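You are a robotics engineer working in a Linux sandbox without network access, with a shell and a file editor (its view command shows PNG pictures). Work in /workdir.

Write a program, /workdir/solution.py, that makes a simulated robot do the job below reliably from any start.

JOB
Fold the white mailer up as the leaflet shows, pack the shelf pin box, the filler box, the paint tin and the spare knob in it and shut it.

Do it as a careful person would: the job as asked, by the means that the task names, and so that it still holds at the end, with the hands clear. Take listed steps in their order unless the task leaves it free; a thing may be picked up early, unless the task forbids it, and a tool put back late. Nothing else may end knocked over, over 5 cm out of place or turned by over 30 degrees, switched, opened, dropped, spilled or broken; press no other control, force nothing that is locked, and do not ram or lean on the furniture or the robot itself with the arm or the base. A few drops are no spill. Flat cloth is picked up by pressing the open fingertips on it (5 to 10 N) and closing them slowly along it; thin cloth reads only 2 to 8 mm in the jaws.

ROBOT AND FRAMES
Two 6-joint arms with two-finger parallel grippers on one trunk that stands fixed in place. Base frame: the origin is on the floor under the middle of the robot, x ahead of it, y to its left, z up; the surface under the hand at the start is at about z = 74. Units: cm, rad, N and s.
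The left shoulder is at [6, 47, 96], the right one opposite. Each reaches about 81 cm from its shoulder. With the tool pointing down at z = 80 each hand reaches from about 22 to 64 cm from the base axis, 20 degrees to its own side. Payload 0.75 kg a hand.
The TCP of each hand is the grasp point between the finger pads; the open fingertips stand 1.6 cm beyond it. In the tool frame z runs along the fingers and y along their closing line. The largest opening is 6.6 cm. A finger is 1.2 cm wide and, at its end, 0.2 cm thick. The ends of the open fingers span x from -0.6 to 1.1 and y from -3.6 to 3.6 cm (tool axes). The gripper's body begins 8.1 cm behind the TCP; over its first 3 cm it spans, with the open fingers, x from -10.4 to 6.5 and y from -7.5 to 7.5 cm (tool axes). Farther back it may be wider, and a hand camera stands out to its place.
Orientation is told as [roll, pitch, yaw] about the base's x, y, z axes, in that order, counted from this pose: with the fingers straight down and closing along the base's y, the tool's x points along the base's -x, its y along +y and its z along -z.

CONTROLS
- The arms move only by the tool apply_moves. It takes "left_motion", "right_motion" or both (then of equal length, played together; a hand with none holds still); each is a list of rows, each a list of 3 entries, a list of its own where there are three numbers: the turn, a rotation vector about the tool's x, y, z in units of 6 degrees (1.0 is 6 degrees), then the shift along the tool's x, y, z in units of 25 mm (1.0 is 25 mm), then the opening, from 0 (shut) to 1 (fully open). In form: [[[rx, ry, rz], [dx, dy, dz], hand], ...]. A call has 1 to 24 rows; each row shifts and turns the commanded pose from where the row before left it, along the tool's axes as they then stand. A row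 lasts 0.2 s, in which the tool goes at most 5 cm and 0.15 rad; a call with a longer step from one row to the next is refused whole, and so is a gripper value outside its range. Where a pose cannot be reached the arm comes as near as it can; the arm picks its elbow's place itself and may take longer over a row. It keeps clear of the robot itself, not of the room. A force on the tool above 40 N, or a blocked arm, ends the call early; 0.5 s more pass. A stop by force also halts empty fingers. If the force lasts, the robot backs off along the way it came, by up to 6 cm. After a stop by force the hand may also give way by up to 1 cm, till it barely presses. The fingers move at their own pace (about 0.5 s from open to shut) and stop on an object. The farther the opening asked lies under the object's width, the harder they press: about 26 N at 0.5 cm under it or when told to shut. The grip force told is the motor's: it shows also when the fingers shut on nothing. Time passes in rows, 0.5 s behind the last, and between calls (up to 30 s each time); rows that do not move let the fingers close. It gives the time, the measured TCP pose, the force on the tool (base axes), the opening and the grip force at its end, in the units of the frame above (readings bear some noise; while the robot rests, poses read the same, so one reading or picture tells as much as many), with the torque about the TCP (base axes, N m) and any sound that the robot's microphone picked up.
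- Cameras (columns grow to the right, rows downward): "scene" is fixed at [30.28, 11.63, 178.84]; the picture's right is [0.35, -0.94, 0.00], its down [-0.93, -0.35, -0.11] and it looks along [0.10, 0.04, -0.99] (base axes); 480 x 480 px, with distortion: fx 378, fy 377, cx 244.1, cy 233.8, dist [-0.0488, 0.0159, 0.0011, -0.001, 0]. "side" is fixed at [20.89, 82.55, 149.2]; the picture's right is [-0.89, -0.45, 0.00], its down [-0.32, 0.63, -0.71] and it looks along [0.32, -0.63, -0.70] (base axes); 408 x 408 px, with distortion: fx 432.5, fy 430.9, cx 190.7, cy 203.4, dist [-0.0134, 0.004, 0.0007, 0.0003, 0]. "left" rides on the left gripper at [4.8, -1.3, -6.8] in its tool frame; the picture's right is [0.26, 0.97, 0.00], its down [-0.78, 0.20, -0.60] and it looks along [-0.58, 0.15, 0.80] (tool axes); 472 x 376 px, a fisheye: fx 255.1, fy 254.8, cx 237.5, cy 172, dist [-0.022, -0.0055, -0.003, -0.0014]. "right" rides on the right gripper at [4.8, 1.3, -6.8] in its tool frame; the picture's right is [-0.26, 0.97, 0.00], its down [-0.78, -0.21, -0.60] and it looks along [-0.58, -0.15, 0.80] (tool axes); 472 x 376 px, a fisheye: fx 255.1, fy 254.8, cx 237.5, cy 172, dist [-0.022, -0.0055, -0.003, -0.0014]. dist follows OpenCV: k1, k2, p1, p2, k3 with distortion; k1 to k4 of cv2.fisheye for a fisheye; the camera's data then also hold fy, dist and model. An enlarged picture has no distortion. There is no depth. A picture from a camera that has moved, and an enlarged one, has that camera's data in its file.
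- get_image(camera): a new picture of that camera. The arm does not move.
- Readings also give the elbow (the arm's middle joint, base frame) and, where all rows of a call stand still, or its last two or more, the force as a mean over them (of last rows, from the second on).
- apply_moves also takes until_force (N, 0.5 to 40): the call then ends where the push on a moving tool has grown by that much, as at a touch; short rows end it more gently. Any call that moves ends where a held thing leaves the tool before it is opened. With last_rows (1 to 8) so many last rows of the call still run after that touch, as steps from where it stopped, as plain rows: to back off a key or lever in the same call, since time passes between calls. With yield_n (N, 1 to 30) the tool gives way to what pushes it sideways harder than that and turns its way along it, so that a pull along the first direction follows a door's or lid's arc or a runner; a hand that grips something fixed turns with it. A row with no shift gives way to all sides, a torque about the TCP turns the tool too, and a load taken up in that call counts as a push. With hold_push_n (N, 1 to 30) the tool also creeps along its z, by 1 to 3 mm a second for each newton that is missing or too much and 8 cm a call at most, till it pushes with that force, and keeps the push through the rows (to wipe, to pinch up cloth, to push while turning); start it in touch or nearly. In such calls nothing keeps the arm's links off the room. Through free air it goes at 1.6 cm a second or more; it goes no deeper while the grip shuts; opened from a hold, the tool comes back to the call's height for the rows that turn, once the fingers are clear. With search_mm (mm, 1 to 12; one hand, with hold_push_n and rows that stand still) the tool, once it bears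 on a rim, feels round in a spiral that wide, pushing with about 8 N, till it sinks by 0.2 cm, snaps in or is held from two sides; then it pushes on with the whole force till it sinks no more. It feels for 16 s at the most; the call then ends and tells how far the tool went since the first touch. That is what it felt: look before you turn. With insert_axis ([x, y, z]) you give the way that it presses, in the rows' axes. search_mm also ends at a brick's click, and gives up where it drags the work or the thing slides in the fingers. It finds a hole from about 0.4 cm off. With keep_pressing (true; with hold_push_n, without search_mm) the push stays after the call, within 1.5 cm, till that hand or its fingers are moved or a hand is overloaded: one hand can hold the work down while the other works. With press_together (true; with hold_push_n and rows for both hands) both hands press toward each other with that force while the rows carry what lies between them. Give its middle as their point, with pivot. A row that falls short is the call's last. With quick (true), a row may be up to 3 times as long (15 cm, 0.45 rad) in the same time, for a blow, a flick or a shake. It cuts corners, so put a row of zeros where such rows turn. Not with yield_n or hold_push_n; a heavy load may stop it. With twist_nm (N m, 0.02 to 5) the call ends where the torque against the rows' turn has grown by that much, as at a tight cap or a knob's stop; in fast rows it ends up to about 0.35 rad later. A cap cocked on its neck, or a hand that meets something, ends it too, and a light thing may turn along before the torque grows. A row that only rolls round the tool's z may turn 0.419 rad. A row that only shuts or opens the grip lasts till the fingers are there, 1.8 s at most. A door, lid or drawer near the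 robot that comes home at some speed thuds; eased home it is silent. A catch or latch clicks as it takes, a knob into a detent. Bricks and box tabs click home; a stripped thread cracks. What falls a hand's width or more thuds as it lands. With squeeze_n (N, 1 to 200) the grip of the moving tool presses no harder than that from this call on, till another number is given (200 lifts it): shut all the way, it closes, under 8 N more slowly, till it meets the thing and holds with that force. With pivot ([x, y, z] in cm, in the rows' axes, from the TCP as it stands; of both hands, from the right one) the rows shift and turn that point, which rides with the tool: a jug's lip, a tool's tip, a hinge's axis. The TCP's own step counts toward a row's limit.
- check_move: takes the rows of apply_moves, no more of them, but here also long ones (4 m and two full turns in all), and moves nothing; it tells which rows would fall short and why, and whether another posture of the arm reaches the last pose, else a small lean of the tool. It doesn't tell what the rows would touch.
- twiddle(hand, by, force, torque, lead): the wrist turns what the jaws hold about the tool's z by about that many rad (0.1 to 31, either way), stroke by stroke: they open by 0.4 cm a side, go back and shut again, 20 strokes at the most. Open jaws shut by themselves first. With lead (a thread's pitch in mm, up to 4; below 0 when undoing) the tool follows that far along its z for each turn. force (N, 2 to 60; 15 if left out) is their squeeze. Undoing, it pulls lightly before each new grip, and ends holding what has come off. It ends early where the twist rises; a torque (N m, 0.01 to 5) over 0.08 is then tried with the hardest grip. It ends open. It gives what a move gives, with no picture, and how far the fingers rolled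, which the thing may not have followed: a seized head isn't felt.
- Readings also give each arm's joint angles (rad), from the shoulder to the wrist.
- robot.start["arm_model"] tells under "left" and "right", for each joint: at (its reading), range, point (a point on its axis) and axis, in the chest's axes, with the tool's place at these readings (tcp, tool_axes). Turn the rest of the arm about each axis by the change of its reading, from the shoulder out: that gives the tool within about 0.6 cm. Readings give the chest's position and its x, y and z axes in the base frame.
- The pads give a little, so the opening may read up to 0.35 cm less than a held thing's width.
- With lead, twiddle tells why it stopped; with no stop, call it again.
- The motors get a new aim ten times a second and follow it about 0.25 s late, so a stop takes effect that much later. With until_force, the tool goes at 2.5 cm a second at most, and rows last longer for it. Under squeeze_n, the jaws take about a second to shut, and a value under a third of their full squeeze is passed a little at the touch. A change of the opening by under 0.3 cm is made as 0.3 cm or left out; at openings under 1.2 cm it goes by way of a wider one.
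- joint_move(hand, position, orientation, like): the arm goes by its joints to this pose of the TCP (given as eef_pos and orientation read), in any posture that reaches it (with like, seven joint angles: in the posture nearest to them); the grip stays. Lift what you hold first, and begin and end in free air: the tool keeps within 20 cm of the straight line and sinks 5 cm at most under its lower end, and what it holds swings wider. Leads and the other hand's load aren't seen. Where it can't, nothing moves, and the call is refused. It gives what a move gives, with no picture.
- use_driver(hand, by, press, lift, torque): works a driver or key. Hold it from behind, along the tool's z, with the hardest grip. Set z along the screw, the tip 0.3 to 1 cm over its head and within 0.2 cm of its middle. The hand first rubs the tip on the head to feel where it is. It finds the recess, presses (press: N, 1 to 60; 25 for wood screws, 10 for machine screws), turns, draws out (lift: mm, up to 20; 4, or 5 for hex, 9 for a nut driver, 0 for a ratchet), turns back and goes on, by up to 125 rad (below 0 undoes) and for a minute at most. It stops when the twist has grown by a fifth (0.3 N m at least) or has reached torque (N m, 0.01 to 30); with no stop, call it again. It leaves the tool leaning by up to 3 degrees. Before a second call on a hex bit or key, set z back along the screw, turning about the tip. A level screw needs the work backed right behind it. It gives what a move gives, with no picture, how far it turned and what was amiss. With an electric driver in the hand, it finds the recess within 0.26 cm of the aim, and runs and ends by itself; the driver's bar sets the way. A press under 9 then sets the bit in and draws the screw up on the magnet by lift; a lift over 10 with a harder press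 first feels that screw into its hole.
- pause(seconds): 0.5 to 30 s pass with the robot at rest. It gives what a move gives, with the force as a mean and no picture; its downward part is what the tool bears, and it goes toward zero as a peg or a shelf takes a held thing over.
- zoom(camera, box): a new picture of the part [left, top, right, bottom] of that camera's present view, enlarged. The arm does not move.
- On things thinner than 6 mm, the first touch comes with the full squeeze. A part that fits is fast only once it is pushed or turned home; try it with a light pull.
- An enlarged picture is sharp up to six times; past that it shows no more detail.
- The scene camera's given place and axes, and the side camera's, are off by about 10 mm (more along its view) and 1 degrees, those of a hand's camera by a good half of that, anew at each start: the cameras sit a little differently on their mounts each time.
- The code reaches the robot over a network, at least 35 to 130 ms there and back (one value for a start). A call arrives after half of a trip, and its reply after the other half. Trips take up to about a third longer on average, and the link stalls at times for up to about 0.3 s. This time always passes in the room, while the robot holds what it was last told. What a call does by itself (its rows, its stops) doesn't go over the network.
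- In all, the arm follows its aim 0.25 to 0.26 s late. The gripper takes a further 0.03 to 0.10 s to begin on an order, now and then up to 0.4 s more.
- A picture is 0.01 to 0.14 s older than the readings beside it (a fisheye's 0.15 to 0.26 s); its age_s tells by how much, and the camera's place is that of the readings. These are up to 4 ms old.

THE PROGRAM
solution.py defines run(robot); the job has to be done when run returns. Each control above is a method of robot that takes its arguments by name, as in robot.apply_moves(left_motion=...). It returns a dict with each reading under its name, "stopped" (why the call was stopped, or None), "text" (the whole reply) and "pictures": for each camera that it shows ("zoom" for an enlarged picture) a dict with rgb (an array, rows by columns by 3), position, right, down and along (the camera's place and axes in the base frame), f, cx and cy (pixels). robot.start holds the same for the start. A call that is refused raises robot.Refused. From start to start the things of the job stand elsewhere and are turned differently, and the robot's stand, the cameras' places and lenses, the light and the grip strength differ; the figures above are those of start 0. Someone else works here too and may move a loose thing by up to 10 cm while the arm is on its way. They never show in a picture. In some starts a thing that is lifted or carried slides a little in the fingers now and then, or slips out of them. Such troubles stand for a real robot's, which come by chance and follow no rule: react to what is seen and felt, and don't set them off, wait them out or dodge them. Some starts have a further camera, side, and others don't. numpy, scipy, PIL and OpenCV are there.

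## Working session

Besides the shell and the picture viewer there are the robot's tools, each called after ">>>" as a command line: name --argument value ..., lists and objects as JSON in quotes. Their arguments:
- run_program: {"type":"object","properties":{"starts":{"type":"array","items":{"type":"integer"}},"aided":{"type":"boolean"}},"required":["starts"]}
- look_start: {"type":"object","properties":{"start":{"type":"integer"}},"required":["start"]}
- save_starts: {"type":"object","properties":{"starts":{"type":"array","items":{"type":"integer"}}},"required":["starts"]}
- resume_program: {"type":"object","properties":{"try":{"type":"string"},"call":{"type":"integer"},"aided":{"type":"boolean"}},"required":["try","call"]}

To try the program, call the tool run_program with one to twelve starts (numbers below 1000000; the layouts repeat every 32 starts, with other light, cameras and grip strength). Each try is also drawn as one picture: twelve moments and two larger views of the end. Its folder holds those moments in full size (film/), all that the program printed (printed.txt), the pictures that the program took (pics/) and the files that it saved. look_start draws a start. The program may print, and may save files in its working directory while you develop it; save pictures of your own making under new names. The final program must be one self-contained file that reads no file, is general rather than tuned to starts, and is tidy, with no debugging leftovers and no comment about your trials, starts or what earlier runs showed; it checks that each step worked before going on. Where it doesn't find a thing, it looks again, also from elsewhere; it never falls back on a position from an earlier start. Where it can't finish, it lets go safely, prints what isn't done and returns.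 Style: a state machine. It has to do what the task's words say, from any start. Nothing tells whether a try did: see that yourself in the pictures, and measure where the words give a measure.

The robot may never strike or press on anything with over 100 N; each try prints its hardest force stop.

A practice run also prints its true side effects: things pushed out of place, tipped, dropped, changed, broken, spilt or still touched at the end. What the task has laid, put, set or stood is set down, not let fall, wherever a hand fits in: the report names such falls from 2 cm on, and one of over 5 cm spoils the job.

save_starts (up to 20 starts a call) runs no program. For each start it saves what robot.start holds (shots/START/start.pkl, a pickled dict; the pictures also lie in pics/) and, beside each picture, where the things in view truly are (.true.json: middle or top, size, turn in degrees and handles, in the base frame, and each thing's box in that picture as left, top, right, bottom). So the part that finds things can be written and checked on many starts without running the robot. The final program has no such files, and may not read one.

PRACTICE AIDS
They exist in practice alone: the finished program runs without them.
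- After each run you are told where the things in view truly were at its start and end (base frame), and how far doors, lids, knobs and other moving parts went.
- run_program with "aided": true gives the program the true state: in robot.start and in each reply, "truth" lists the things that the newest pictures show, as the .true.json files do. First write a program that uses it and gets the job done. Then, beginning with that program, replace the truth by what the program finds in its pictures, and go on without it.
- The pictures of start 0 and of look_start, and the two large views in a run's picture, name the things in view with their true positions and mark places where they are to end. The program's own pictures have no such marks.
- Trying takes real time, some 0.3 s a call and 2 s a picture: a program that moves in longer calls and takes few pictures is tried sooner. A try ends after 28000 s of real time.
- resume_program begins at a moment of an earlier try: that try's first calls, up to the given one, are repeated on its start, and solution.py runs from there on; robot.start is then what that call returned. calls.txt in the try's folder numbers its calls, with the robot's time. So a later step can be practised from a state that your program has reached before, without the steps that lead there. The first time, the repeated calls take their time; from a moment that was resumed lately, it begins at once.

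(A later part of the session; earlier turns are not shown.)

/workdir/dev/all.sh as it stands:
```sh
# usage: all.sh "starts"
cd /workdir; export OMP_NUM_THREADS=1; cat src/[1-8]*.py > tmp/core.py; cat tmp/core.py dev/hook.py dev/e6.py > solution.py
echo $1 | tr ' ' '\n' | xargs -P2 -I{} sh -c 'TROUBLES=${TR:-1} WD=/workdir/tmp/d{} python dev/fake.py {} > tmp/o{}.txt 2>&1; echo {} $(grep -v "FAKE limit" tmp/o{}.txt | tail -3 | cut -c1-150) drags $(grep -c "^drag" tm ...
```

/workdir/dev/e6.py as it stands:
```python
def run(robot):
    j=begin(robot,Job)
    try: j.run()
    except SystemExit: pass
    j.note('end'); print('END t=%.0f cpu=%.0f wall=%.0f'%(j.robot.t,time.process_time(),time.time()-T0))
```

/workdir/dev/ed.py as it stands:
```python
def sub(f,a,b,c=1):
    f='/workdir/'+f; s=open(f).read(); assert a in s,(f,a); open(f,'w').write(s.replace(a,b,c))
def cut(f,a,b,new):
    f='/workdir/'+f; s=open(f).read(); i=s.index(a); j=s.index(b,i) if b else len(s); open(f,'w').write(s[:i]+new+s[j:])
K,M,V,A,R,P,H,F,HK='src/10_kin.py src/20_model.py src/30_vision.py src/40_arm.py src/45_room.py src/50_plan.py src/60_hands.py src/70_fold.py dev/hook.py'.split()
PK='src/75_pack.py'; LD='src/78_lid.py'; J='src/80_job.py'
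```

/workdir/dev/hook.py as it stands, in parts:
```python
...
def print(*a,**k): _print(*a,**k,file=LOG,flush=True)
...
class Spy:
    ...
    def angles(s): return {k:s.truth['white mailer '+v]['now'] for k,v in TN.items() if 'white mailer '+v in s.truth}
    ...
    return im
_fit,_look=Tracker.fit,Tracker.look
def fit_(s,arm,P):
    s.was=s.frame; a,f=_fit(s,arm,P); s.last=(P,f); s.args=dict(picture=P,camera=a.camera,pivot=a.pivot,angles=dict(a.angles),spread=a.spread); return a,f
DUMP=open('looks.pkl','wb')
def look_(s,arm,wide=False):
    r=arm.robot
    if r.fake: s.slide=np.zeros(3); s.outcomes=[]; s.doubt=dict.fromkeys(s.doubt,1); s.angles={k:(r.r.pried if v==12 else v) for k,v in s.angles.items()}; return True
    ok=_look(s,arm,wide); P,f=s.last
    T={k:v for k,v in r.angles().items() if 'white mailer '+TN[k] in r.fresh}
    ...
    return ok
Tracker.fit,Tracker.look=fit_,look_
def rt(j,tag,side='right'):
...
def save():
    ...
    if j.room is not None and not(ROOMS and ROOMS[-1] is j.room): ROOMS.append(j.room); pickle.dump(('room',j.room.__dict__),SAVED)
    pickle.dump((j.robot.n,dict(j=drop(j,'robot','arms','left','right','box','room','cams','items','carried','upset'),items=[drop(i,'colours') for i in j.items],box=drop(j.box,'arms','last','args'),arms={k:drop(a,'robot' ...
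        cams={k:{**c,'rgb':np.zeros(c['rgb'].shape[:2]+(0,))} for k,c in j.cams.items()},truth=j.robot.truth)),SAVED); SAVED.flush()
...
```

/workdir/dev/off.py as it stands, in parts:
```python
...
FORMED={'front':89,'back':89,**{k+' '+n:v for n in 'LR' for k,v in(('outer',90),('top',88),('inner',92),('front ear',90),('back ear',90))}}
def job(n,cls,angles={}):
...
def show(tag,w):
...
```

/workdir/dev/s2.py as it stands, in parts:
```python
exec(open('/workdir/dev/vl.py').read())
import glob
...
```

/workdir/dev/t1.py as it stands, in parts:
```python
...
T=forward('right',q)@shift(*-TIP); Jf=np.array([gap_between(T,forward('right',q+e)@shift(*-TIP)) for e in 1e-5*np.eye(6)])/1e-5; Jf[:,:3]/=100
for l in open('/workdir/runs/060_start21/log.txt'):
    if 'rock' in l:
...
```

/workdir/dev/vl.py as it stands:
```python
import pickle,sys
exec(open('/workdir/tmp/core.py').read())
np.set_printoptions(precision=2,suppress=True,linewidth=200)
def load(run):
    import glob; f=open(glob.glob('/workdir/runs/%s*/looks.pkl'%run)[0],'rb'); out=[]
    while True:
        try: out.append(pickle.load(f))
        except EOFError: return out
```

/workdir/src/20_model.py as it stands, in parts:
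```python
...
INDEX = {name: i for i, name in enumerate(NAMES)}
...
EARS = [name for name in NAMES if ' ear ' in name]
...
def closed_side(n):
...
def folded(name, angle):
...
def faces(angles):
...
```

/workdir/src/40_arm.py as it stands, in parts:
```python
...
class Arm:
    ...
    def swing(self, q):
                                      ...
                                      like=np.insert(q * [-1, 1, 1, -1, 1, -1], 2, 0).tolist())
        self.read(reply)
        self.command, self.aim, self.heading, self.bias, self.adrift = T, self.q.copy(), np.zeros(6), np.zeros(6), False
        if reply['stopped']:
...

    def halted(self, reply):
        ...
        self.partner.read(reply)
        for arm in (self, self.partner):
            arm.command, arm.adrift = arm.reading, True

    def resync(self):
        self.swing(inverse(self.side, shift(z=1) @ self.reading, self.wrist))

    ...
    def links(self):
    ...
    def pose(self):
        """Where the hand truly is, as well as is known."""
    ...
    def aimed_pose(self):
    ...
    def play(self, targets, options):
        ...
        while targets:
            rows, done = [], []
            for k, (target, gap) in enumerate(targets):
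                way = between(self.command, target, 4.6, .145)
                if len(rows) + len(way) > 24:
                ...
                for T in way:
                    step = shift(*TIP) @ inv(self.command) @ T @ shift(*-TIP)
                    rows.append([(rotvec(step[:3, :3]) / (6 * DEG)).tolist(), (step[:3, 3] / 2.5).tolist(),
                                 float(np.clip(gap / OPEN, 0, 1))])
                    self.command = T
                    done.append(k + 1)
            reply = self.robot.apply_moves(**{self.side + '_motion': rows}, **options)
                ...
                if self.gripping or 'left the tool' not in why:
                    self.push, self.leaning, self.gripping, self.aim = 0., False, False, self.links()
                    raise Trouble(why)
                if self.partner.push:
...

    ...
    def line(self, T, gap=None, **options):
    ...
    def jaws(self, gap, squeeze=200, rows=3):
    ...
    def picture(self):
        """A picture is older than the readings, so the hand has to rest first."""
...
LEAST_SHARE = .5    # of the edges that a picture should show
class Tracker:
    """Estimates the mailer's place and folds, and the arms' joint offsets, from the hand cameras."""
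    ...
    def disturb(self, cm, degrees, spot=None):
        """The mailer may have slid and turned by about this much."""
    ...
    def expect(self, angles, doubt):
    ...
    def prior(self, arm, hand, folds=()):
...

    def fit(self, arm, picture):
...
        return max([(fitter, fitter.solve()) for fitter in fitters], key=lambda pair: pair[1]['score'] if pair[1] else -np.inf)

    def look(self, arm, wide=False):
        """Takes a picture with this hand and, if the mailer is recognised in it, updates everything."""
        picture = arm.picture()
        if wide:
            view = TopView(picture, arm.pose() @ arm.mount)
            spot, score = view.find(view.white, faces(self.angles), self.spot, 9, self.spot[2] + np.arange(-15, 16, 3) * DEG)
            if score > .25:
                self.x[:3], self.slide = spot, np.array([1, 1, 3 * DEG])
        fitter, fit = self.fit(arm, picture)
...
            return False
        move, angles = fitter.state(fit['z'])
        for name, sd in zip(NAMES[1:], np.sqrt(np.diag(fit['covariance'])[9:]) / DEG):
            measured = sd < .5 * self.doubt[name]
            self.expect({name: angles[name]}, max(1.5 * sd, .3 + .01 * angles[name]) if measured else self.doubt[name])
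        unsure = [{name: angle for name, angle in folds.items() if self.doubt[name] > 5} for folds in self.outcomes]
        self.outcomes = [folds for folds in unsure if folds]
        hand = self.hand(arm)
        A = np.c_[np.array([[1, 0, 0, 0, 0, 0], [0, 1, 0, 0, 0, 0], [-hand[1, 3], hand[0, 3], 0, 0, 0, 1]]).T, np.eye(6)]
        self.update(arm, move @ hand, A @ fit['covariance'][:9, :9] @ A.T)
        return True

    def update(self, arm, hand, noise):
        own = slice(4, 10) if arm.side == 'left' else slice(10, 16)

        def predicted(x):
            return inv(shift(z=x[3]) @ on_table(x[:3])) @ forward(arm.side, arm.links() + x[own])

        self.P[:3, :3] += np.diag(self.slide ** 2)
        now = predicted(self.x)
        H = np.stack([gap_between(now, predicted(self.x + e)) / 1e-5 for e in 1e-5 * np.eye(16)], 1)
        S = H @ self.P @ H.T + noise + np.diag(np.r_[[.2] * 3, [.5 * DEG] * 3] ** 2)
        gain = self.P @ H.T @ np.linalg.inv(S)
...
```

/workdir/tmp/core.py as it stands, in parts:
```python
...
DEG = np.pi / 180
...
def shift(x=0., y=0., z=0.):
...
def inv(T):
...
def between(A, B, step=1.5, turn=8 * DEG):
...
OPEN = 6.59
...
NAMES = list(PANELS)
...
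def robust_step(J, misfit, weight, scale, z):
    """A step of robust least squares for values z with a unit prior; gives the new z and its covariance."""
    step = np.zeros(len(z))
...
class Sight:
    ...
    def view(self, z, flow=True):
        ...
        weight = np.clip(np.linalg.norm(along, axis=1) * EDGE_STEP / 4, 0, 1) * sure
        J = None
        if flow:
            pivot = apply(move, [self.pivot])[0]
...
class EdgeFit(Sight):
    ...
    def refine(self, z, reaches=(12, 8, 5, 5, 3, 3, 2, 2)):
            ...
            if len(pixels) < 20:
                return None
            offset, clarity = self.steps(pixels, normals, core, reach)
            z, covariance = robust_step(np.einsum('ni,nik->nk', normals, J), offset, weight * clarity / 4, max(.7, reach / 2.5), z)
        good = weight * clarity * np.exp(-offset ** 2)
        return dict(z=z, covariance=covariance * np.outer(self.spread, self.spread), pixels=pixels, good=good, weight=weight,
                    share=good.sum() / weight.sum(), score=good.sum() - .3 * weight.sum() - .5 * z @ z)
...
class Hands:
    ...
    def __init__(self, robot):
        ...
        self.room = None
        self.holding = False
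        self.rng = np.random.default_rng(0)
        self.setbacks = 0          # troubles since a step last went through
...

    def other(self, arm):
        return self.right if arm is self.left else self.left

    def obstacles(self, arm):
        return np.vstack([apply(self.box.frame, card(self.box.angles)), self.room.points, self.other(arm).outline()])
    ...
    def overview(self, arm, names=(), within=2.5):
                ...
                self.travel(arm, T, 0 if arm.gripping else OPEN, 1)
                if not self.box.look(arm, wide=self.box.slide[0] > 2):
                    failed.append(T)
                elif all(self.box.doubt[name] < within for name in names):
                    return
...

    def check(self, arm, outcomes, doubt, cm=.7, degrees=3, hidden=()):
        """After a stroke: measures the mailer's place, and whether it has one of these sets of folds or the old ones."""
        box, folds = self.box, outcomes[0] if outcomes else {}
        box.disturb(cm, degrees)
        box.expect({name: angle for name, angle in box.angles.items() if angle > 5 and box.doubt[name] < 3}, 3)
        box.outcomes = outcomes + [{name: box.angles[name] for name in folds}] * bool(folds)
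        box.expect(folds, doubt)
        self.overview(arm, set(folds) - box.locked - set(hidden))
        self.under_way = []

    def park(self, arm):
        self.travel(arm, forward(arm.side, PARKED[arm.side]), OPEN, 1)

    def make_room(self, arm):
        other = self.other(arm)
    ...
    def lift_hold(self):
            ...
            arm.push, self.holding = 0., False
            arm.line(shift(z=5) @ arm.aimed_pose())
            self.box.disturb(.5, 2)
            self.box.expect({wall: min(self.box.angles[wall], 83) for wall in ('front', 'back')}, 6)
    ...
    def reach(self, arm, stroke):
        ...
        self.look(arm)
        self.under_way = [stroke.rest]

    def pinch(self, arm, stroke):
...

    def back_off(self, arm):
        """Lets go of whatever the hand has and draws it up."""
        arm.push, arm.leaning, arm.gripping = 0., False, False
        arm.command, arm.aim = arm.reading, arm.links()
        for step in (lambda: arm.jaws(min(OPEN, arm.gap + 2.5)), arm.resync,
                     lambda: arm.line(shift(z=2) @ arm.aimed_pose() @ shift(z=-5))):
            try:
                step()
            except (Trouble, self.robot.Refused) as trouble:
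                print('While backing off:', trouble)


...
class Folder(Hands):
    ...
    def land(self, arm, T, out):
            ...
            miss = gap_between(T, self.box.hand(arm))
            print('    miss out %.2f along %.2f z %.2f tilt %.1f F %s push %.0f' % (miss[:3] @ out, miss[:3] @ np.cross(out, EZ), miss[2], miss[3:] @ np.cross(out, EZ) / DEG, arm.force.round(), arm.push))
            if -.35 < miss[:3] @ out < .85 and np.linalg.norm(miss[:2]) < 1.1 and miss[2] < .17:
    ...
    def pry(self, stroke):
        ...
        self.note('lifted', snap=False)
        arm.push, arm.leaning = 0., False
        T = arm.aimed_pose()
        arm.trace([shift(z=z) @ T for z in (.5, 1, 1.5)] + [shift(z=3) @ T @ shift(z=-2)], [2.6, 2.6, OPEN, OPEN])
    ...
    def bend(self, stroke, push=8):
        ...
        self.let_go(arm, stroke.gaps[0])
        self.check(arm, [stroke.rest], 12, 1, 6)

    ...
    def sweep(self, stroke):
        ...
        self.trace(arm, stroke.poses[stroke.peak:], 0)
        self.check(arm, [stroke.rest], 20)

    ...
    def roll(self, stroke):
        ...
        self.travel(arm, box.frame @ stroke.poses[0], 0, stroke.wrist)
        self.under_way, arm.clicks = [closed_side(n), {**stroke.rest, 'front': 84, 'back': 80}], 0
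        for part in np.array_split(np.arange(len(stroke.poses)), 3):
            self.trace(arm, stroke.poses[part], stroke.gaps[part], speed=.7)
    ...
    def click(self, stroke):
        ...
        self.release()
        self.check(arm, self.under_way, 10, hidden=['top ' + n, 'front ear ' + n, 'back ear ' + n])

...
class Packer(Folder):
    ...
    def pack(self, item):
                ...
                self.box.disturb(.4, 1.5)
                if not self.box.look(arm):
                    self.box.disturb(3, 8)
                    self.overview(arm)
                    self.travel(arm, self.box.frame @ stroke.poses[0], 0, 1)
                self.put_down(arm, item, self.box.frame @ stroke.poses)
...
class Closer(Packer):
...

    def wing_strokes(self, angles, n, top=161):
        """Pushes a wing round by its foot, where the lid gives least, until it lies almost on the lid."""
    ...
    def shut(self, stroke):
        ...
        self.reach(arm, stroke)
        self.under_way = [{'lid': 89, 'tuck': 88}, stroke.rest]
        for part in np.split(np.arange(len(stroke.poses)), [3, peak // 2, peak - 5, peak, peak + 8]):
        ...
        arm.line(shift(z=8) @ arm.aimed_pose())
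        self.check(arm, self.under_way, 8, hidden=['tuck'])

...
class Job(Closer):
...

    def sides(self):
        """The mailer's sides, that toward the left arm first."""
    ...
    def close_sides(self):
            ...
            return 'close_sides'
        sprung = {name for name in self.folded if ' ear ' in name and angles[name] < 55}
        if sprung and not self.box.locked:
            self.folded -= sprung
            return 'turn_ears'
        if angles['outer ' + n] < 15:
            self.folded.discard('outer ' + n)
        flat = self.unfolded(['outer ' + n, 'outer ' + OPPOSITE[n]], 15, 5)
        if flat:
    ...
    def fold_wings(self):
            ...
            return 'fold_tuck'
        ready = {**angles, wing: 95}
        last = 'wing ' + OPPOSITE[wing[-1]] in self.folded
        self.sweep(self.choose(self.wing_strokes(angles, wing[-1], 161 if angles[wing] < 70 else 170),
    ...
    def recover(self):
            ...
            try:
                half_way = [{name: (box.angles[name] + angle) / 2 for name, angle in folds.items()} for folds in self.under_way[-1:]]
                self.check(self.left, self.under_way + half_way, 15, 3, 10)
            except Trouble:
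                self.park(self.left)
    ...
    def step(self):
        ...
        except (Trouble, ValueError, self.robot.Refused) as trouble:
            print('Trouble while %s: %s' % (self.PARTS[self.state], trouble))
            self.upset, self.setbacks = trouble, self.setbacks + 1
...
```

```bash
cd /workdir && python dev/pk.py 063_5:569,571,574,598 063_14:833,835 ; python dev/s5.py 063_5 569 574; python dev/s5.py 063_5 569 569 right;  python dev/s5.py 063_14 833 838; python dev/s5.py 063_14 833 833 right; python dev/s5.py 063_14 871 871 right
```

```text
569 at [-13.8   8.8  13.5] servo [ 0.2 -0.4 -0. ] q [ 0.11  0.42  1.83 -0.72  1.46  1.55] dq [-0.2  0.1  0.3 -0.2  0.4 -0.1] low 13.2 [-6. -0.  3.]
571 at [-14.    8.9  13.2] servo [ 0.2 -0.3 -0.2] q [ 0.11  0.42  1.83 -0.72  1.45  1.55] dq [-0.2  0.3  0.2 -0.1  0.3  0.1] low 13.0 [-6. -1.  2.]
574 at [-4.4  7.5 11.2] servo [-0.4  0.4  0.3] q [-0.36  0.1   2.55 -2.39  0.53  1.89] dq [ 0.8 -0.7  0.3 -0.4 -0.1  0.7] low 10.9 [-7. 12. 12.]
569 at [5.7 0.6 5.7] servo [0.2 0.3 0.4] q [ 1.07  0.95  1.23  1.67  0.29 -1.94] dq [-0.2 -0.5  0.1 -1.7 -0.4  0.2] low 4.6 [ 5.  7. 11.]
833 at [-14.5   7.7  12. ] servo [-0.3 -0.4 -0.7] q [ 0.12  0.5   1.94 -0.95  1.37  0.83] dq [ 0.1  0.4  0.4  1.1 -0.5 -0.4] low 10.5 [-2.  0.  2.]
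835 at [-14.6   7.6  11.6] servo [-0.3 -0.4 -0.8] q [ 0.12  0.5   1.94 -0.95  1.37  0.83] dq [ 0.1  0.6  0.4  0.9 -0.5 -0.2] low 9.9 [-2. -1.  3.]
838 at [-3.8  4.3 11.2] servo [ 0.4 -0.1  0.3] q [-0.4   0.2   2.48 -2.22  0.62  1.1 ] dq [-0.6 -0.1 -0.1 -1.2  0.5  0.5] low 10.4 [-4.  3.  1.]
833 at [ 6.  -0.8  6. ] servo [ 0.3  0.1 -0. ] q [ 1.    0.89  1.52  2.49  0.53 -2.75] dq [-0.2 -0.5  0.4 -0.7 -0.8  0.6] low 3.0 [ 6. 10. 11.]
871 at [-5.4 -1.   6. ] servo [ 0.   0.1 -0. ] q [ 0.99  0.97  1.34  2.26  0.48 -2.44] dq [ 0.1 -0.1 -0.2 -1.1 -0.8  0.7] low 3.1 [-5. -7. 23.]
```

View /workdir/tmp/pk.png

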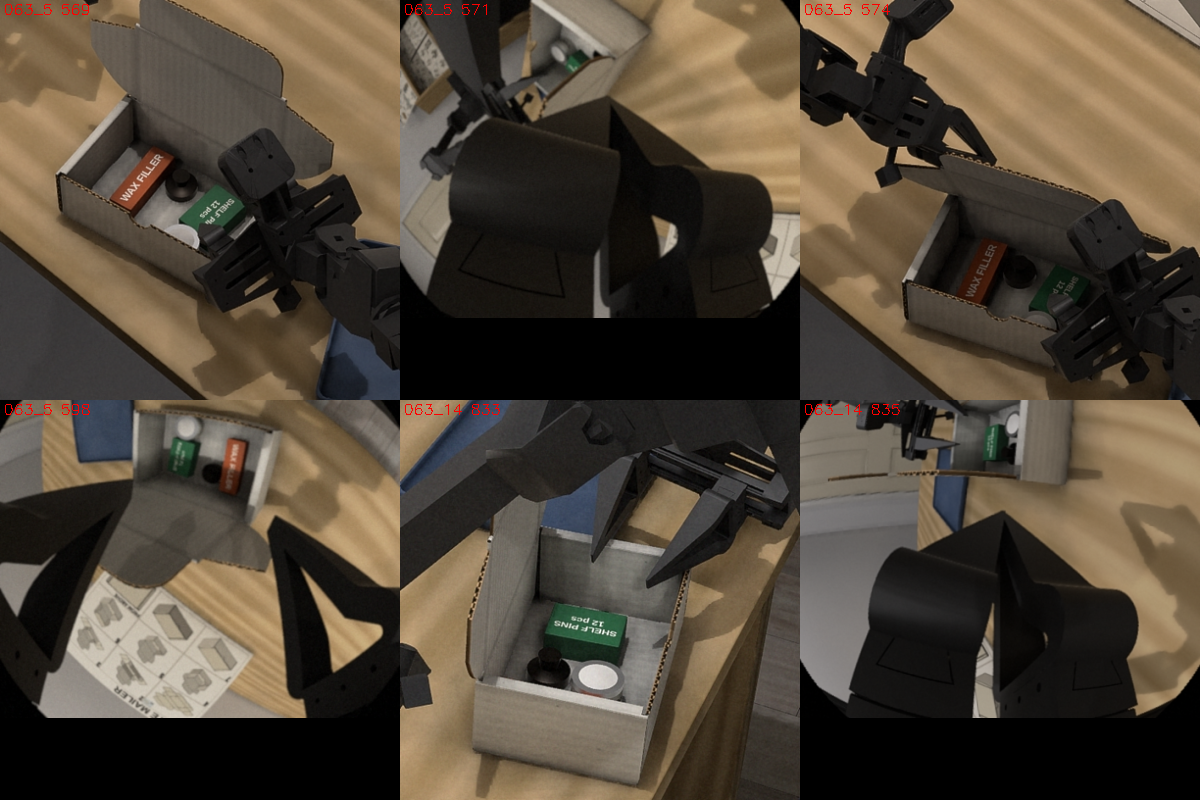

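```bash
cd /workdir && python - <<'E'
exec(open('/workdir/dev/ed.py').read())
sub(LD,"""    def wing_strokes(self""",'''    def crease_strokes(self, angles, n):
        """Breaks a wing's stiff crease in a pinch, which also keeps the mailer from turning under the holding hand."""
        wing, sx = 'wing ' + n, SIGN[n]
        grips = [on_panel(wing, (sx * x, y), slanted(sx, 1, slant)) for x, y, slant in ((10.2, 17.6, 45), (9.9, 17.6, 60), (9.8, 17.4, 75))]
        return self.bend_strokes(angles, wing, grips, [wing], [(angles[wing],), (75,)], [(42,)], (40,), 4.5, holds=self.holds(angles, n))

    def wing_strokes(self''')
E
cat src/[1-8]*.py > tmp/core.py
cat > dev/t20.py <<'E'
exec(open('/workdir/dev/off.py').read())
for s in (5,14,1):
  j=job(s,Job,FORMED); j.box.lock(FORMED)
  for n in 'LR':
    a=j.fitting(j.crease_strokes(j.box.angles,n)); b=j.fitting(j.wing_strokes({**j.box.angles,'wing '+n:40},n)); f=j.free_spots()
    wa,wb=j.worth(a,f),j.worth(b,f); print(s,n,len(a),len(b)); show(' crease',wa); show(' sweep',wb); show(' both',np.minimum(wa,wb))
    w=np.minimum(wa,wb); cells=np.argwhere(w>.1); cells=cells[::max(1,len(cells)//12)]
    print('  free',[(int(any(j.possible(a,SPOT_FRAMES[tuple(c)],.1,.7))),int(any(j.possible(b,SPOT_FRAMES[tuple(c)],.1,.7)))) for c in cells])
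E
OMP_NUM_THREADS=1 python dev/t20.py
```

```text
5 L 12 20
 crease 14 -110:3 -100:5 -90:5 -80:1 [38.  6.] [56. 24.]
 sweep 43 -110:3 -100:11 -90:16 -80:10 -70:3 [32.  6.] [56. 26.]
 both 14 -110:3 -100:5 -90:5 -80:1 [38.  6.] [56. 24.]
  free [(0, 0), (1, 1), (0, 0), (1, 1), (0, 0), (1, 1), (0, 0), (1, 1), (0, 0), (1, 1), (1, 1), (1, 1), (1, 1), (1, 1)]Traceback (most recent call last):
  File "/workdir/dev/t20.py", line 5, in <module>
    a=j.fitting(j.crease_strokes(j.box.angles,n)); b=j.fitting(j.wing_strokes({**j.box.angles,'wing '+n:40},n)); f=j.free_spots()
                                                                                                                   ~~~~~~~~~~~~^^
  File "<string>", line 1441, in free_spots
  File "<string>", line 1053, in margin
TypeError: 'numpy.ndarray' object is not callable
```

```bash
cd /workdir && cat > dev/sum.py <<'E'
# usage: sum.py RUN [starts]: one line per start of strokes and what they left
import sys,glob,re
for d in sorted(glob.glob('/workdir/runs/%s_start*'%sys.argv[1]),key=lambda d:int(d.split('start')[1])):
    if sys.argv[2:] and d.split('start')[1] not in sys.argv[2:]: continue
    out=[]; last=None
    for blk in open(d+'/log.txt').read().split('STATE ')[1:]:
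        st=blk.split()[0]; n=re.search(r'n=(\d+)',blk)[1]; tok=''
        if st!=last: out.append('|'+st.split('_')[-1]+'@'+n); last=st
        tok+='d'*blk.count('\ndrag by')
        m=re.findall(r" stroke ([\w ]*) (\{.*\})",blk); T=re.findall(r'TRUE.*',blk) or re.findall(r' est .*',blk)
        ang=dict(re.findall(r'(\w+)=(-?\d+)',T[-1])) if T else {}
        if 'lifted@' in blk: k=''.join(w[0] for w in m[-1][0].split()); tok+='p%d:%s%s'%(blk.count('miss out'),k,ang.get(k,'0'))
        elif ' roll ' in blk: tok+='roll'+'h'*blk.count('held@')+'C'*blk.count('click, click')
        elif m and m[-1][1]!='{}': k=list(eval(m[-1][1])); k=k[1] if k==['L','T'] and 'tuck' in st else k[0]; tok+=k+ang.get(k,'0')
        tok+='t'*blk.count('taken@')+'u'*blk.count('put@')+'x'*blk.count('FAIL')+'n'*blk.count('NONE\n')+('!'+n)*('Trouble while' in blk)
        if tok: out.append(re.sub(r'n{4,}',lambda m:'n*%d'%len(m[0]),tok))
    print(d.split('start')[1]+':',' '.join(out[2:]),*re.findall(r'The mailer is f|Giving up after [^.]*|END t=\d+',open(d+'/log.txt').read()))
E
python dev/sum.py 063
```

```text
0: |walls@13 p1:feL5 p1:feL20 dF35 F82 p1:beL17 p1:beL30 dB32 B80 |ears@166 dbeR84 feR91 dbeL88 feL93 |sides@252 oL25 oR24 drollhC!285 rollh drollh!420 !452 !475 Giving up after too many tries (side L) END t=952
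1: |walls@13 p1:feR8 p2:feR21 dF0!48 dF34 dF83 p1:beR17 p1:beR29 dB34 B80 |ears@215 dbeL90 feL92 dbeR92 dfeR89 |sides@333 oR24 oL25 drollhhC!365 drollhxxxx!437 rollhx rollh!603 drollh Giving up after too many tries (side R) END t=1338
3: |walls@13 p1:feR6 p1:feR19 p1:feR31 dF36 dF83 p1:beR18 p1:beR29 dB33 B80 |ears@193 dbeR90 dfeR90 dbeL88 feL88 |sides@316 oL24 oR24 drollhC!349 rollh!402 rollh!482 drollh!518 rollh!575 Giving up after too many tries (side L) END t=1244
5: |walls@13 p1:feL6 p2:feL20 F34 F83 p2:beR16 p2:beR23 dB33 B80 |ears@167 dbeL84 feL91 dbeR92 feR91 |sides@253 oR24 oL24 drollhC drollhC |things@411 tu tu dx!454 d tu tu tu |wings@542 dwL0xxxx!542 wL0x!588 wL0x wL5xxxx!659 dwR0x!681 dwR95x |tuck@770 dx!770 T40xx |lid@810 L50 L50x!835 L53xxx The mailer is f END t=1568
8: |walls@13 p1:beR10 p1:beR24 p1:feL11 p2:feL25 dF33 F82 dB33 B80 |ears@172 dbeL89 feL90 dbeR88 feR92 |sides@258 oR24 oL25 drollhC!290 rollh rollh rollh drollh Giving up after too many tries (side R) END t=1193
11: |walls@13 p1:feL11 p2:feL20 F32 F82 p1:beR17 p2:beR25 dB33 B80x |ears@167 dbeL87 feL90 dbeR90 feR93 |sides@253 oR23 oL24 rollhC!286 rollh!332 rollhxx drollh!451 dxxx!484 xxxxxxxx!510 oL13xxxxx drollhx!588 oL17 rollhC Giving up after too many tries (side R) END t=1353
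14: |walls@13 p1:beL17 p1:beL29 p1:feL4 p1:feL16 p1:feL26 dF34 F82 B34 dB79 |ears@176 beL89 dfeL89 dbeR90 feR91 |sides@270 oR24 oL22 drollhC drollhC |things@426 n n n*15!439 n*15!492 n*15!550 xn*11 d n nn tu tu tu t!745 tu tu |wings@806 dwL95 dwR94 |tuck@880 dx!880 dT60 |lid@921 L91 The mailer is f END t=1680
21: |walls@13 p1:feL10 p1:feL22 dF34 dF82 p1:beL16 p2:beL28 B34 B80 |ears@166 dbeL2x!166 beL90 feL91 dbeR92 feR92 |sides@278 oR24 oL24 rollhC!311 rollh!357 rollhxxxxx!399 drollhxxxx!472 rollhx!556 x Giving up after too many tries (side R) END t=1184
```

```bash
cd /workdir && cat > dev/t20.py <<'E'
exec(open('/workdir/dev/off.py').read())
for s in (14,):
  j=job(s,Job,FORMED); j.box.lock(FORMED); A=j.box.angles; fs=j.free_spots()
  for n in 'LR':
    wing,sx='wing '+n,SIGN[n]; wb=j.worth(j.fitting(j.wing_strokes({**A,wing:40},n)),fs); show(n+' sweep',wb)
    for x,y,sl in ((11,17.2,-20),(11,17.2,0),(10.8,17.3,15),(10.5,17.5,30),(10.2,17.6,45),(9.9,17.6,60)):
      for top in (55,75):
        try: a=j.fitting(j.bend_strokes(A,wing,[on_panel(wing,(sx*x,y),slanted(sx,1,sl))],[wing],[(0,),(top,)],[(top*.55,)],(40,),4.5,holds=j.holds(A,n)))
        except Trouble: print(sl,top,'no fit'); continue
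        w=j.worth(a,wb); cs=np.argwhere(w>.1); cs=cs[::max(1,len(cs)//8)]
        show('  %d %d %d free %d/%d'%(sl,top,len(a),sum(any(j.possible(a,SPOT_FRAMES[tuple(c)],.1,.7)) for c in cs),len(cs)),w)
E
OMP_NUM_THREADS=1 python dev/t20.py
```

```text
L sweep 42 -110:4 -100:14 -90:11 -80:10 -70:3 [36. 14.] [46. 24.]
-20 55 no fit
-20 75 no fit
  0 55 2 free 4/9 42 -110:4 -100:14 -90:11 -80:10 -70:3 [36. 14.] [46. 24.]
  0 75 2 free 4/9 42 -110:4 -100:14 -90:11 -80:10 -70:3 [36. 14.] [46. 24.]
  15 55 4 free 4/9 42 -110:4 -100:14 -90:11 -80:10 -70:3 [36. 14.] [46. 24.]
  15 75 4 free 4/9 42 -110:4 -100:14 -90:11 -80:10 -70:3 [36. 14.] [46. 24.]
  30 55 4 free 6/9 34 -110:4 -100:14 -90:11 -80:4 -70:1 [36. 14.] [46. 24.]
  30 75 4 free 5/9 33 -110:4 -100:14 -90:10 -80:4 -70:1 [36. 14.] [46. 24.]
  45 55 4 free 5/15 15 -110:4 -100:11 [36. 20.] [46. 24.]
  45 75 4 free 0/0 0 
  60 55 4 free 7/10 28 -110:4 -100:14 -90:8 -80:2 [36. 14.] [46. 24.]
  60 75 4 free 7/10 20 -110:4 -100:8 -90:6 -80:2 [38. 18.] [46. 24.]
R sweep 44 50:5 60:10 70:8 80:10 90:11 [34.  6.] [44. 24.]
-20 55 no fit
-20 75 no fit
  0 55 2 free 8/11 31 50:1 60:10 70:8 80:10 90:2 [36. 14.] [44. 24.]
  0 75 2 free 8/10 19 60:1 70:6 80:10 90:2 [36. 14.] [44. 24.]
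  15 55 4 free 6/9 35 50:5 60:10 70:8 80:10 90:2 [36. 14.] [44. 24.]
  15 75 2 free 7/13 13 70:1 80:10 90:2 [36. 14.] [42. 24.]
  30 55 4 free 6/9 35 50:5 60:10 70:8 80:10 90:2 [36. 14.] [44. 24.]
  30 75 4 free 6/9 35 50:5 60:10 70:8 80:10 90:2 [36. 14.] [44. 24.]
  45 55 4 free 9/11 31 50:1 60:10 70:8 80:10 90:2 [36. 14.] [44. 24.]
  45 75 4 free 6/9 26 60:7 70:7 80:10 90:2 [36. 14.] [42. 24.]
  60 55 4 free 3/8 16 70:4 80:10 90:2 [36. 14.] [42. 24.]
  60 75 4 free 6/10 10 80:8 90:2 [36. 14.] [38. 24.]
```

```bash
cd /workdir && python - <<'E'
exec(open('/workdir/dev/ed.py').read())
sub(LD,"((10.2, 17.6, 45), (9.9, 17.6, 60), (9.8, 17.4, 75))]","XX")
sub(LD,"grips = [on_panel(wing, (sx * x, y), slanted(sx, 1, slant)) for x, y, slant in XX","grips = [on_panel(wing, (sx * (11 - slant / 60), 17.2 + slant / 110), slanted(sx, 1, slant)) for slant in (0, 15, 30, 45)]")
sub(LD,"[(angles[wing],), (75,)], [(42,)], (40,), 4.5","[(angles[wing],), (62,)], [(34,)], (33,), 4.5")
sub(V,"""        J = None
        if flow:""","""        J, self.owner = None, owner
        if flow:""")
sub(V,"good=good, weight=weight,","good=good, weight=weight, owner=self.owner,")
E
cat src/[1-8]*.py > tmp/core.py
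cat > dev/v4.py <<'E'
exec(open('/workdir/dev/vl.py').read())
out=[]
for run in sys.argv[2:]:
    for r in load(run.replace('_','_start')+'/..'+'/'+run.replace('_','_start')+'/.') if 0 else pickle_all(run) if 0 else load(run.replace('_','_start')+'[!0-9]'*0):
        f=EdgeFit(r['picture'],r['camera'],r['pivot'],r['angles'],r['spread']); fit=f.solve()
        if not fit or fit['share']<.5: continue
        _,A=f.state(fit['z']); sd=np.sqrt(np.diag(fit['covariance'])[9:])/DEG
        for i,k in enumerate(NAMES[1:],1):
            m=fit['owner']==i
            if k in r['truth']: out.append((run,r['n'],k,fit['weight'][m].sum(),fit['good'][m].sum(),A[k]-r['truth'][k],sd[i-1],r['spread'][8+i]/DEG,fit['share']))
pickle.dump(out,open(sys.argv[1],'wb'))
E
sed -i 's/for r in load.*/for r in load(run.replace("_","_start")):/' dev/v4.py
export OMP_NUM_THREADS=1; (python dev/v4.py tmp/a.pkl 063_5 063_21 &  python dev/v4.py tmp/b.pkl 063_14 063_11; wait)
python - <<'E'
import pickle,numpy as np
o=pickle.load(open('/workdir/tmp/a.pkl','rb'))+pickle.load(open('/workdir/tmp/b.pkl','rb'))
for kind in ('front','back','lid','tuck','ear','wing','outer','inner'):
  for tag,sel in (('ok ',lambda e:abs(e)<6),('BAD',lambda e:abs(e)>15)):
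    s=np.array([g/w for run,n,k,w,g,e,sd,sp,sh in o if (kind==k or kind in k.split() and kind not in('front','back')) and w>8 and sel(e)])
    if len(s): print(kind,tag,len(s),np.histogram(s,np.arange(0,1.01,.1))[0])
E
```

```text
front ok  270 [ 2  0  1  8 21 40 63 75 27 33]
back ok  8 [0 0 0 0 4 0 0 1 2 1]
lid ok  19 [2 4 1 1 1 2 3 1 2 2]
tuck ok  89 [ 4  1  1  4  1  5 13 15 19 26]
tuck BAD 14 [5 3 1 1 2 1 0 1 0 0]
ear ok  406 [ 8  2  3 13 44 64 84 95 60 33]
ear BAD 1 [1 0 0 0 0 0 0 0 0 0]
wing ok  237 [ 7  2  9 10 17 42 47 43 48 12]
wing BAD 11 [8 2 1 0 0 0 0 0 0 0]
outer ok  248 [ 0  1  1  4  3 13 33 58 90 45]
inner ok  180 [ 0  0  0  1  2  4 12 37 70 54]
inner BAD 23 [ 4 10  3  3  1  2  0  0  0  0]
```

```bash
cd /workdir && python - <<'E'
exec(open('/workdir/dev/ed.py').read())
cut(A,"    def fit(self, arm, picture):","        hand = self.hand(arm)\n        A = np.c_",'''    def fit(self, arm, picture):
        """The best fit over the possible outcomes, and its fitter; None if the mailer is not recognised."""
        fitters = [EdgeFit(picture, *self.prior(arm, self.hand(arm), folds)) for folds in self.outcomes or [{}]]
        fits = [dict(fit, fitter=fitter, spot=self.spot.copy(), slide=self.slide) for fitter in fitters for fit in [fitter.solve()] if fit]
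        return max(fits, key=lambda fit: fit['score'], default=None)

    def search(self, arm, picture):
        """The same, but where the mailer may have moved far, it is also sought by its silhouette."""
        spot, slide = self.spot.copy(), self.slide
        fits = [self.fit(arm, picture)]
        if slide[0] > 2:
            view = TopView(picture, arm.pose() @ arm.mount)
            self.x[:3], _ = view.find(view.white, faces(self.angles), spot, 12, spot[2] + np.arange(-24, 25, 4) * DEG)
            self.slide = np.array([1.2, 1.2, 4 * DEG])
            fits.append(self.fit(arm, picture))
            self.x[:3], self.slide = spot, slide
        return max(filter(None, fits), key=lambda fit: fit['score'], default=None)

    def look(self, arm):
        """Takes a picture with this hand and, if the mailer is recognised in it, updates everything."""
        fit = self.search(arm, arm.picture())
        if fit is None or fit['share'] < LEAST_SHARE or fit['good'].sum() < 15:
            return False
        self.x[:3] = fit['spot']
        move, angles = fit['fitter'].state(fit['z'])
        for name, sd in zip(NAMES[1:], np.sqrt(np.diag(fit['covariance'])[9:]) / DEG):
            due, found = (fit[key][fit['owner'] == INDEX[name]].sum() for key in ('weight', 'good'))
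            doubt = self.doubt[name]
            if due > 8 and found < .22 * due:    # the panel is not where it is thought to be
                angles[name], doubt = self.angles[name], min(30, max(1.3 * doubt, 6 + .3 * abs(self.angles[name])))
            elif sd < .5 * doubt:
                doubt = max(1.5 * sd, .3 + .01 * angles[name])
            self.expect({name: angles[name]}, doubt)
        unsure = [{name: angle for name, angle in folds.items() if self.doubt[name] > 5} for folds in self.outcomes]
        self.outcomes = [folds for folds in unsure if folds]
''')
sub(A,", spot=self.spot.copy(), slide=self.slide)",", spot=self.spot.copy())")
sub(A,'"""The best fit over the possible outcomes, and its fitter; None if the mailer is not recognised."""','"""The best fit over the possible outcomes; None if there is none."""')
sub(H,"""                if not self.box.look(arm, wide=self.box.slide[0] > 2):
                    failed.append(T)
""","""                if not self.box.look(arm):
                    failed.append(T)
                    self.box.disturb(2, 6)
""")
sub(H,"""        box.outcomes = outcomes + [{name: box.angles[name] for name in folds}] * bool(folds)
        box.expect(folds, doubt)
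        self.overview(arm, set(folds) - box.locked - set(hidden))
        self.under_way = []
""","""        box.outcomes = outcomes
        box.expect(folds, doubt)
        self.overview(arm, set(folds) - box.locked - set(hidden))
        self.under_way = []

    def undertake(self, *outcomes):
        \"\"\"Notes the sets of folds that a stroke may leave: these, or the present ones.\"\"\"
        self.under_way = [*outcomes, {name: self.box.angles[name] for name in outcomes[0]}]
""")
sub(H,"""    def check(self, arm, outcomes, doubt, cm=.7, degrees=3, hidden=()):
        \"\"\"After a stroke: measures the mailer's place, and whether it has one of these sets of folds or the old ones.\"\"\"
        box, folds = self.box, outcomes[0] if outcomes else {}
""","""    def check(self, arm, doubt, cm=.7, degrees=3, hidden=()):
        \"\"\"After a stroke: measures the mailer's place, and which of the possible folds it has.\"\"\"
        box, folds = self.box, next(iter(self.under_way), {})
""")
sub(H,"box.outcomes = outcomes","box.outcomes = self.under_way")
sub(H,"""        self.under_way = [stroke.rest]
""","""        if stroke.rest:
            self.undertake(stroke.rest)
""")
sub(F,"self.check(arm, [stroke.rest], 12, 1, 6)","self.check(arm, 12, 1, 6)")
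sub(F,"self.check(arm, [stroke.rest], 20)","self.check(arm, 15, 1, 5)")
sub(F,"self.check(arm, self.under_way, 10,","self.check(arm, 10,")
sub(F,"        self.under_way, arm.clicks = [closed_side(n), {**stroke.rest, 'front': 84, 'back': 80}], 0\n","        self.undertake(closed_side(stroke.name[-1]), {**stroke.rest, 'front': 84, 'back': 80})\n        arm.clicks = 0\n")
sub(LD,"self.check(arm, self.under_way, 8,","self.check(arm, 8,")
sub(LD,"self.under_way = [{'lid': 89, 'tuck': 88}, stroke.rest]","self.undertake({'lid': 89, 'tuck': 88}, stroke.rest)")
sub(J,"""                half_way = [{name: (box.angles[name] + angle) / 2 for name, angle in folds.items()} for folds in self.under_way[-1:]]
                self.check(self.left, self.under_way + half_way, 15, 3, 10)
""","""                self.check(self.left, 18, 3, 10)
""")
sub(H,"""            arm.line(shift(z=5) @ arm.aimed_pose())
            self.box.disturb(.5, 2)""","""            arm.line(shift(z=2.2 if self.box.locked else 5) @ arm.aimed_pose())
            self.box.disturb(.5, 2)""")
cut(H,"    def back_off(self, arm):",None,'''    def back_off(self, arm):
        """Lets go of whatever the hand has or holds down, and draws it up."""
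        pressing = self.holding and arm is self.right
        arm.push, arm.leaning, arm.gripping = 0., False, False
        steps = [lambda: arm.jaws(min(OPEN, arm.gap + 2.5)), arm.resync, lambda: arm.line(shift(z=2) @ arm.aimed_pose() @ shift(z=-5))]
        for step in [self.lift_hold] if pressing else steps:
            try:
                step()
            except (Trouble, self.robot.Refused) as trouble:
                print('While backing off:', trouble)
''')
sub(J,"""        self.holding = False
        for arm in""","""        for arm in""")
sub(J,"""        sprung = {name for name in self.folded if ' ear ' in name and angles[name] < 55}
        if sprung and not self.box.locked:
            self.folded -= sprung
            return 'turn_ears'
        if angles['outer ' + n] < 15:
            self.folded.discard('outer ' + n)
""","""        if self.sprung(EARS, 62):
            return 'turn_ears'
        self.sprung(['outer ' + n], 15)
""")
sub(J,"""    def sides(self):""","""    def sprung(self, names, least):
        \"\"\"Those of the creases that are now under the least angle, and so have to be folded again.\"\"\"
        sprung = {name for name in names if self.box.angles[name] < least}
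        self.folded -= sprung
        return sprung

    def sides(self):""")
sub(J,"""        ready = {**angles, wing: 95}
""","""        if angles[wing] < 15:
            self.bend(self.choose(self.crease_strokes(angles, wing[-1]), lambda: [self.wing_strokes({**angles, wing: 33}, wing[-1])]), 0)
            return 'fold_wings'
        ready = {**angles, wing: 95}
""")
sub(J,"""            return None
        self.shut(""","""            return None
        if self.sprung(['wing L', 'wing R'], 76):
            return 'fold_wings'
        self.shut(""")
cut(HK,"_fit,_look=Tracker.fit","DUMP=open","""_fit,_look=Tracker.search,Tracker.look
def fit_(s,arm,P):
    s.was=s.frame; f=_fit(s,arm,P); s.last=(P,f); a=f['fitter'] if f else EdgeFit(P,*s.prior(arm,s.hand(arm))); s.args=dict(picture=P,camera=a.camera,pivot=a.pivot,angles=dict(a.angles),spread=a.spread); return f
""")
sub(HK,"def look_(s,arm,wide=False):","def look_(s,arm):"); sub(HK,"_look(s,arm,wide)","_look(s,arm)"); sub(HK,"Tracker.fit,Tracker.look=fit_,look_","Tracker.search,Tracker.look=fit_,look_")
E
sh dev/all.sh "0 1 2 3 4 5 6 7 8 9"
```

```text
1 cams={k:{**c,'rgb':np.zeros(c['rgb'].shape[:2]+(0,))} for k,c in j.cams.items()},truth=j.robot.truth)),SAVED); SAVED.flush() ^^^^^^^^^^^^^^^^^^^^^^^^^^^^^^^^^^^^^^^^^^^^^^^^^^^^^^^^^^^^^^^^^^^^^^^^^^^^^^^^^^^^^^^^^^^^^^^^^^^^^^^^^^^^^ _pickle.PicklingError: Can't pickle <class '<run_path>.Arm'>: import of module '<run_path>' failed drags 0
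0 cams={k:{**c,'rgb':np.zeros(c['rgb'].shape[:2]+(0,))} for k,c in j.cams.items()},truth=j.robot.truth)),SAVED); SAVED.flush() ^^^^^^^^^^^^^^^^^^^^^^^^^^^^^^^^^^^^^^^^^^^^^^^^^^^^^^^^^^^^^^^^^^^^^^^^^^^^^^^^^^^^^^^^^^^^^^^^^^^^^^^^^^^^^ _pickle.PicklingError: Can't pickle <class '<run_path>.Arm'>: import of module '<run_path>' failed drags 0
3 cams={k:{**c,'rgb':np.zeros(c['rgb'].shape[:2]+(0,))} for k,c in j.cams.items()},truth=j.robot.truth)),SAVED); SAVED.flush() ^^^^^^^^^^^^^^^^^^^^^^^^^^^^^^^^^^^^^^^^^^^^^^^^^^^^^^^^^^^^^^^^^^^^^^^^^^^^^^^^^^^^^^^^^^^^^^^^^^^^^^^^^^^^^ _pickle.PicklingError: Can't pickle <class '<run_path>.Arm'>: import of module '<run_path>' failed drags 0
2 cams={k:{**c,'rgb':np.zeros(c['rgb'].shape[:2]+(0,))} for k,c in j.cams.items()},truth=j.robot.truth)),SAVED); SAVED.flush() ^^^^^^^^^^^^^^^^^^^^^^^^^^^^^^^^^^^^^^^^^^^^^^^^^^^^^^^^^^^^^^^^^^^^^^^^^^^^^^^^^^^^^^^^^^^^^^^^^^^^^^^^^^^^^ _pickle.PicklingError: Can't pickle <class '<run_path>.Arm'>: import of module '<run_path>' failed drags 0
4 cams={k:{**c,'rgb':np.zeros(c['rgb'].shape[:2]+(0,))} for k,c in j.cams.items()},truth=j.robot.truth)),SAVED); SAVED.flush() ^^^^^^^^^^^^^^^^^^^^^^^^^^^^^^^^^^^^^^^^^^^^^^^^^^^^^^^^^^^^^^^^^^^^^^^^^^^^^^^^^^^^^^^^^^^^^^^^^^^^^^^^^^^^^ _pickle.PicklingError: Can't pickle <class '<run_path>.Arm'>: import of module '<run_path>' failed drags 0
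5 cams={k:{**c,'rgb':np.zeros(c['rgb'].shape[:2]+(0,))} for k,c in j.cams.items()},truth=j.robot.truth)),SAVED); SAVED.flush() ^^^^^^^^^^^^^^^^^^^^^^^^^^^^^^^^^^^^^^^^^^^^^^^^^^^^^^^^^^^^^^^^^^^^^^^^^^^^^^^^^^^^^^^^^^^^^^^^^^^^^^^^^^^^^ _pickle.PicklingError: Can't pickle <class '<run_path>.Arm'>: import of module '<run_path>' failed drags 0
6 cams={k:{**c,'rgb':np.zeros(c['rgb'].shape[:2]+(0,))} for k,c in j.cams.items()},truth=j.robot.truth)),SAVED); SAVED.flush() ^^^^^^^^^^^^^^^^^^^^^^^^^^^^^^^^^^^^^^^^^^^^^^^^^^^^^^^^^^^^^^^^^^^^^^^^^^^^^^^^^^^^^^^^^^^^^^^^^^^^^^^^^^^^^ _pickle.PicklingError: Can't pickle <class '<run_path>.Arm'>: import of module '<run_path>' failed drags 0
7 cams={k:{**c,'rgb':np.zeros(c['rgb'].shape[:2]+(0,))} for k,c in j.cams.items()},truth=j.robot.truth)),SAVED); SAVED.flush() ^^^^^^^^^^^^^^^^^^^^^^^^^^^^^^^^^^^^^^^^^^^^^^^^^^^^^^^^^^^^^^^^^^^^^^^^^^^^^^^^^^^^^^^^^^^^^^^^^^^^^^^^^^^^^ _pickle.PicklingError: Can't pickle <class '<run_path>.Arm'>: import of module '<run_path>' failed drags 0
8 cams={k:{**c,'rgb':np.zeros(c['rgb'].shape[:2]+(0,))} for k,c in j.cams.items()},truth=j.robot.truth)),SAVED); SAVED.flush() ^^^^^^^^^^^^^^^^^^^^^^^^^^^^^^^^^^^^^^^^^^^^^^^^^^^^^^^^^^^^^^^^^^^^^^^^^^^^^^^^^^^^^^^^^^^^^^^^^^^^^^^^^^^^^ _pickle.PicklingError: Can't pickle <class '<run_path>.Arm'>: import of module '<run_path>' failed drags 0
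9 cams={k:{**c,'rgb':np.zeros(c['rgb'].shape[:2]+(0,))} for k,c in j.cams.items()},truth=j.robot.truth)),SAVED); SAVED.flush() ^^^^^^^^^^^^^^^^^^^^^^^^^^^^^^^^^^^^^^^^^^^^^^^^^^^^^^^^^^^^^^^^^^^^^^^^^^^^^^^^^^^^^^^^^^^^^^^^^^^^^^^^^^^^^ _pickle.PicklingError: Can't pickle <class '<run_path>.Arm'>: import of module '<run_path>' failed drags 0
```

```bash
cd /workdir && python - <<'E'
exec(open('/workdir/dev/ed.py').read())
import re
sub(HK,"drop(a,'robot','picture','sample')","drop(a,'robot','picture','sample','partner')")
cut(H,"    def other(self, arm):","    def obstacles","")
for f in (H,F,PK,LD,J):
    s=open(f).read(); open(f,'w').write(re.sub(r'self\.other\((\w+)\)',r'\1.partner',s))
sub(H,"""        other = arm.partner
        if abs(other.aim - PARKED[other.side]).max() > .2:
            self.park(other)""","""        if abs(arm.partner.aim - PARKED[arm.partner.side]).max() > .2:
            self.park(arm.partner)""")
sub(H,"""        arm.push, arm.leaning, arm.gripping = 0., False, False
        steps =""","""        arm.relax()
        arm.aim = arm.links()
        steps =""")
sub(H,"        arm.push, arm.leaning, arm.gripping = 0., False, False\n","        arm.relax()\n")
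sub(F,"        arm.push, arm.leaning = 0., False\n","        arm.relax()\n")
sub(A,"""                    self.push, self.leaning, self.gripping, self.aim = 0., False, False, self.links()
""","""                    self.relax()
                    self.aim = self.links()
""")
sub(A,"    def resync(self):","""    def relax(self):
        self.push, self.leaning, self.gripping = 0., False, False

    def resync(self):""")
sub(A,"            rows, done = [], []\n","            rows, done, command = [], [], self.command\n")
sub(A,"way = between(self.command, target","way = between(command, target")
sub(A,"inv(self.command) @ T @","inv(command) @ T @")
sub(A,"                    self.command = T\n                    done","                    command = T\n                    done")
sub(A,"""            self.read(reply)
            why, row =""","""            self.read(reply)
            self.command, why, row = command,""")
E
sed -i 's/tail -3 | cut -c1-150/tail -1 | cut -c1-150/' dev/all.sh; sh dev/all.sh "0 1 2 3 4 5 6 7 8 9 10 11 12 13 14 15 16 17"
```

```text
0 FAKE ok 405 calls 555.7999999999894 drags 8 END t=556 cpu=32 wall=32
1 FAKE ok 417 calls 574.1999999999936 drags 9 END t=574 cpu=33 wall=33
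2 FAKE ok 438 calls 595.5999999999984 drags 8 END t=596 cpu=37 wall=37
3 FAKE ok 449 calls 611.8000000000021 drags 10 END t=612 cpu=40 wall=40
4 FAKE ok 435 calls 599.5999999999993 drags 7 END t=600 cpu=36 wall=37
5 FAKE ok 417 calls 578.7999999999946 drags 10 END t=579 cpu=43 wall=43
6 FAKE ok 419 calls 577.5999999999943 drags 8 END t=578 cpu=36 wall=36
7 FAKE ok 432 calls 587.5999999999966 drags 9 END t=588 cpu=37 wall=38
8 FAKE ok 451 calls 651.6000000000112 drags 10 END t=652 cpu=37 wall=37
9 FAKE ok 464 calls 668.0000000000149 drags 9 END t=668 cpu=37 wall=37
10 FAKE ok 453 calls 614.6000000000028 drags 10 END t=615 cpu=40 wall=41
11 FAKE ok 444 calls 614.4000000000027 drags 9 END t=614 cpu=41 wall=41
13 FAKE ok 407 calls 578.3999999999945 drags 8 END t=578 cpu=31 wall=31
12 FAKE ok 435 calls 591.1999999999974 drags 7 END t=591 cpu=43 wall=43
14 FAKE ok 423 calls 564.3999999999913 drags 8 END t=564 cpu=36 wall=36
15 FAKE ok 427 calls 605.4000000000007 drags 10 END t=605 cpu=41 wall=41
16 FAKE ok 402 calls 571.799999999993 drags 6 END t=572 cpu=36 wall=36
17 FAKE ok 463 calls 639.4000000000084 drags 9 END t=639 cpu=41 wall=41
```

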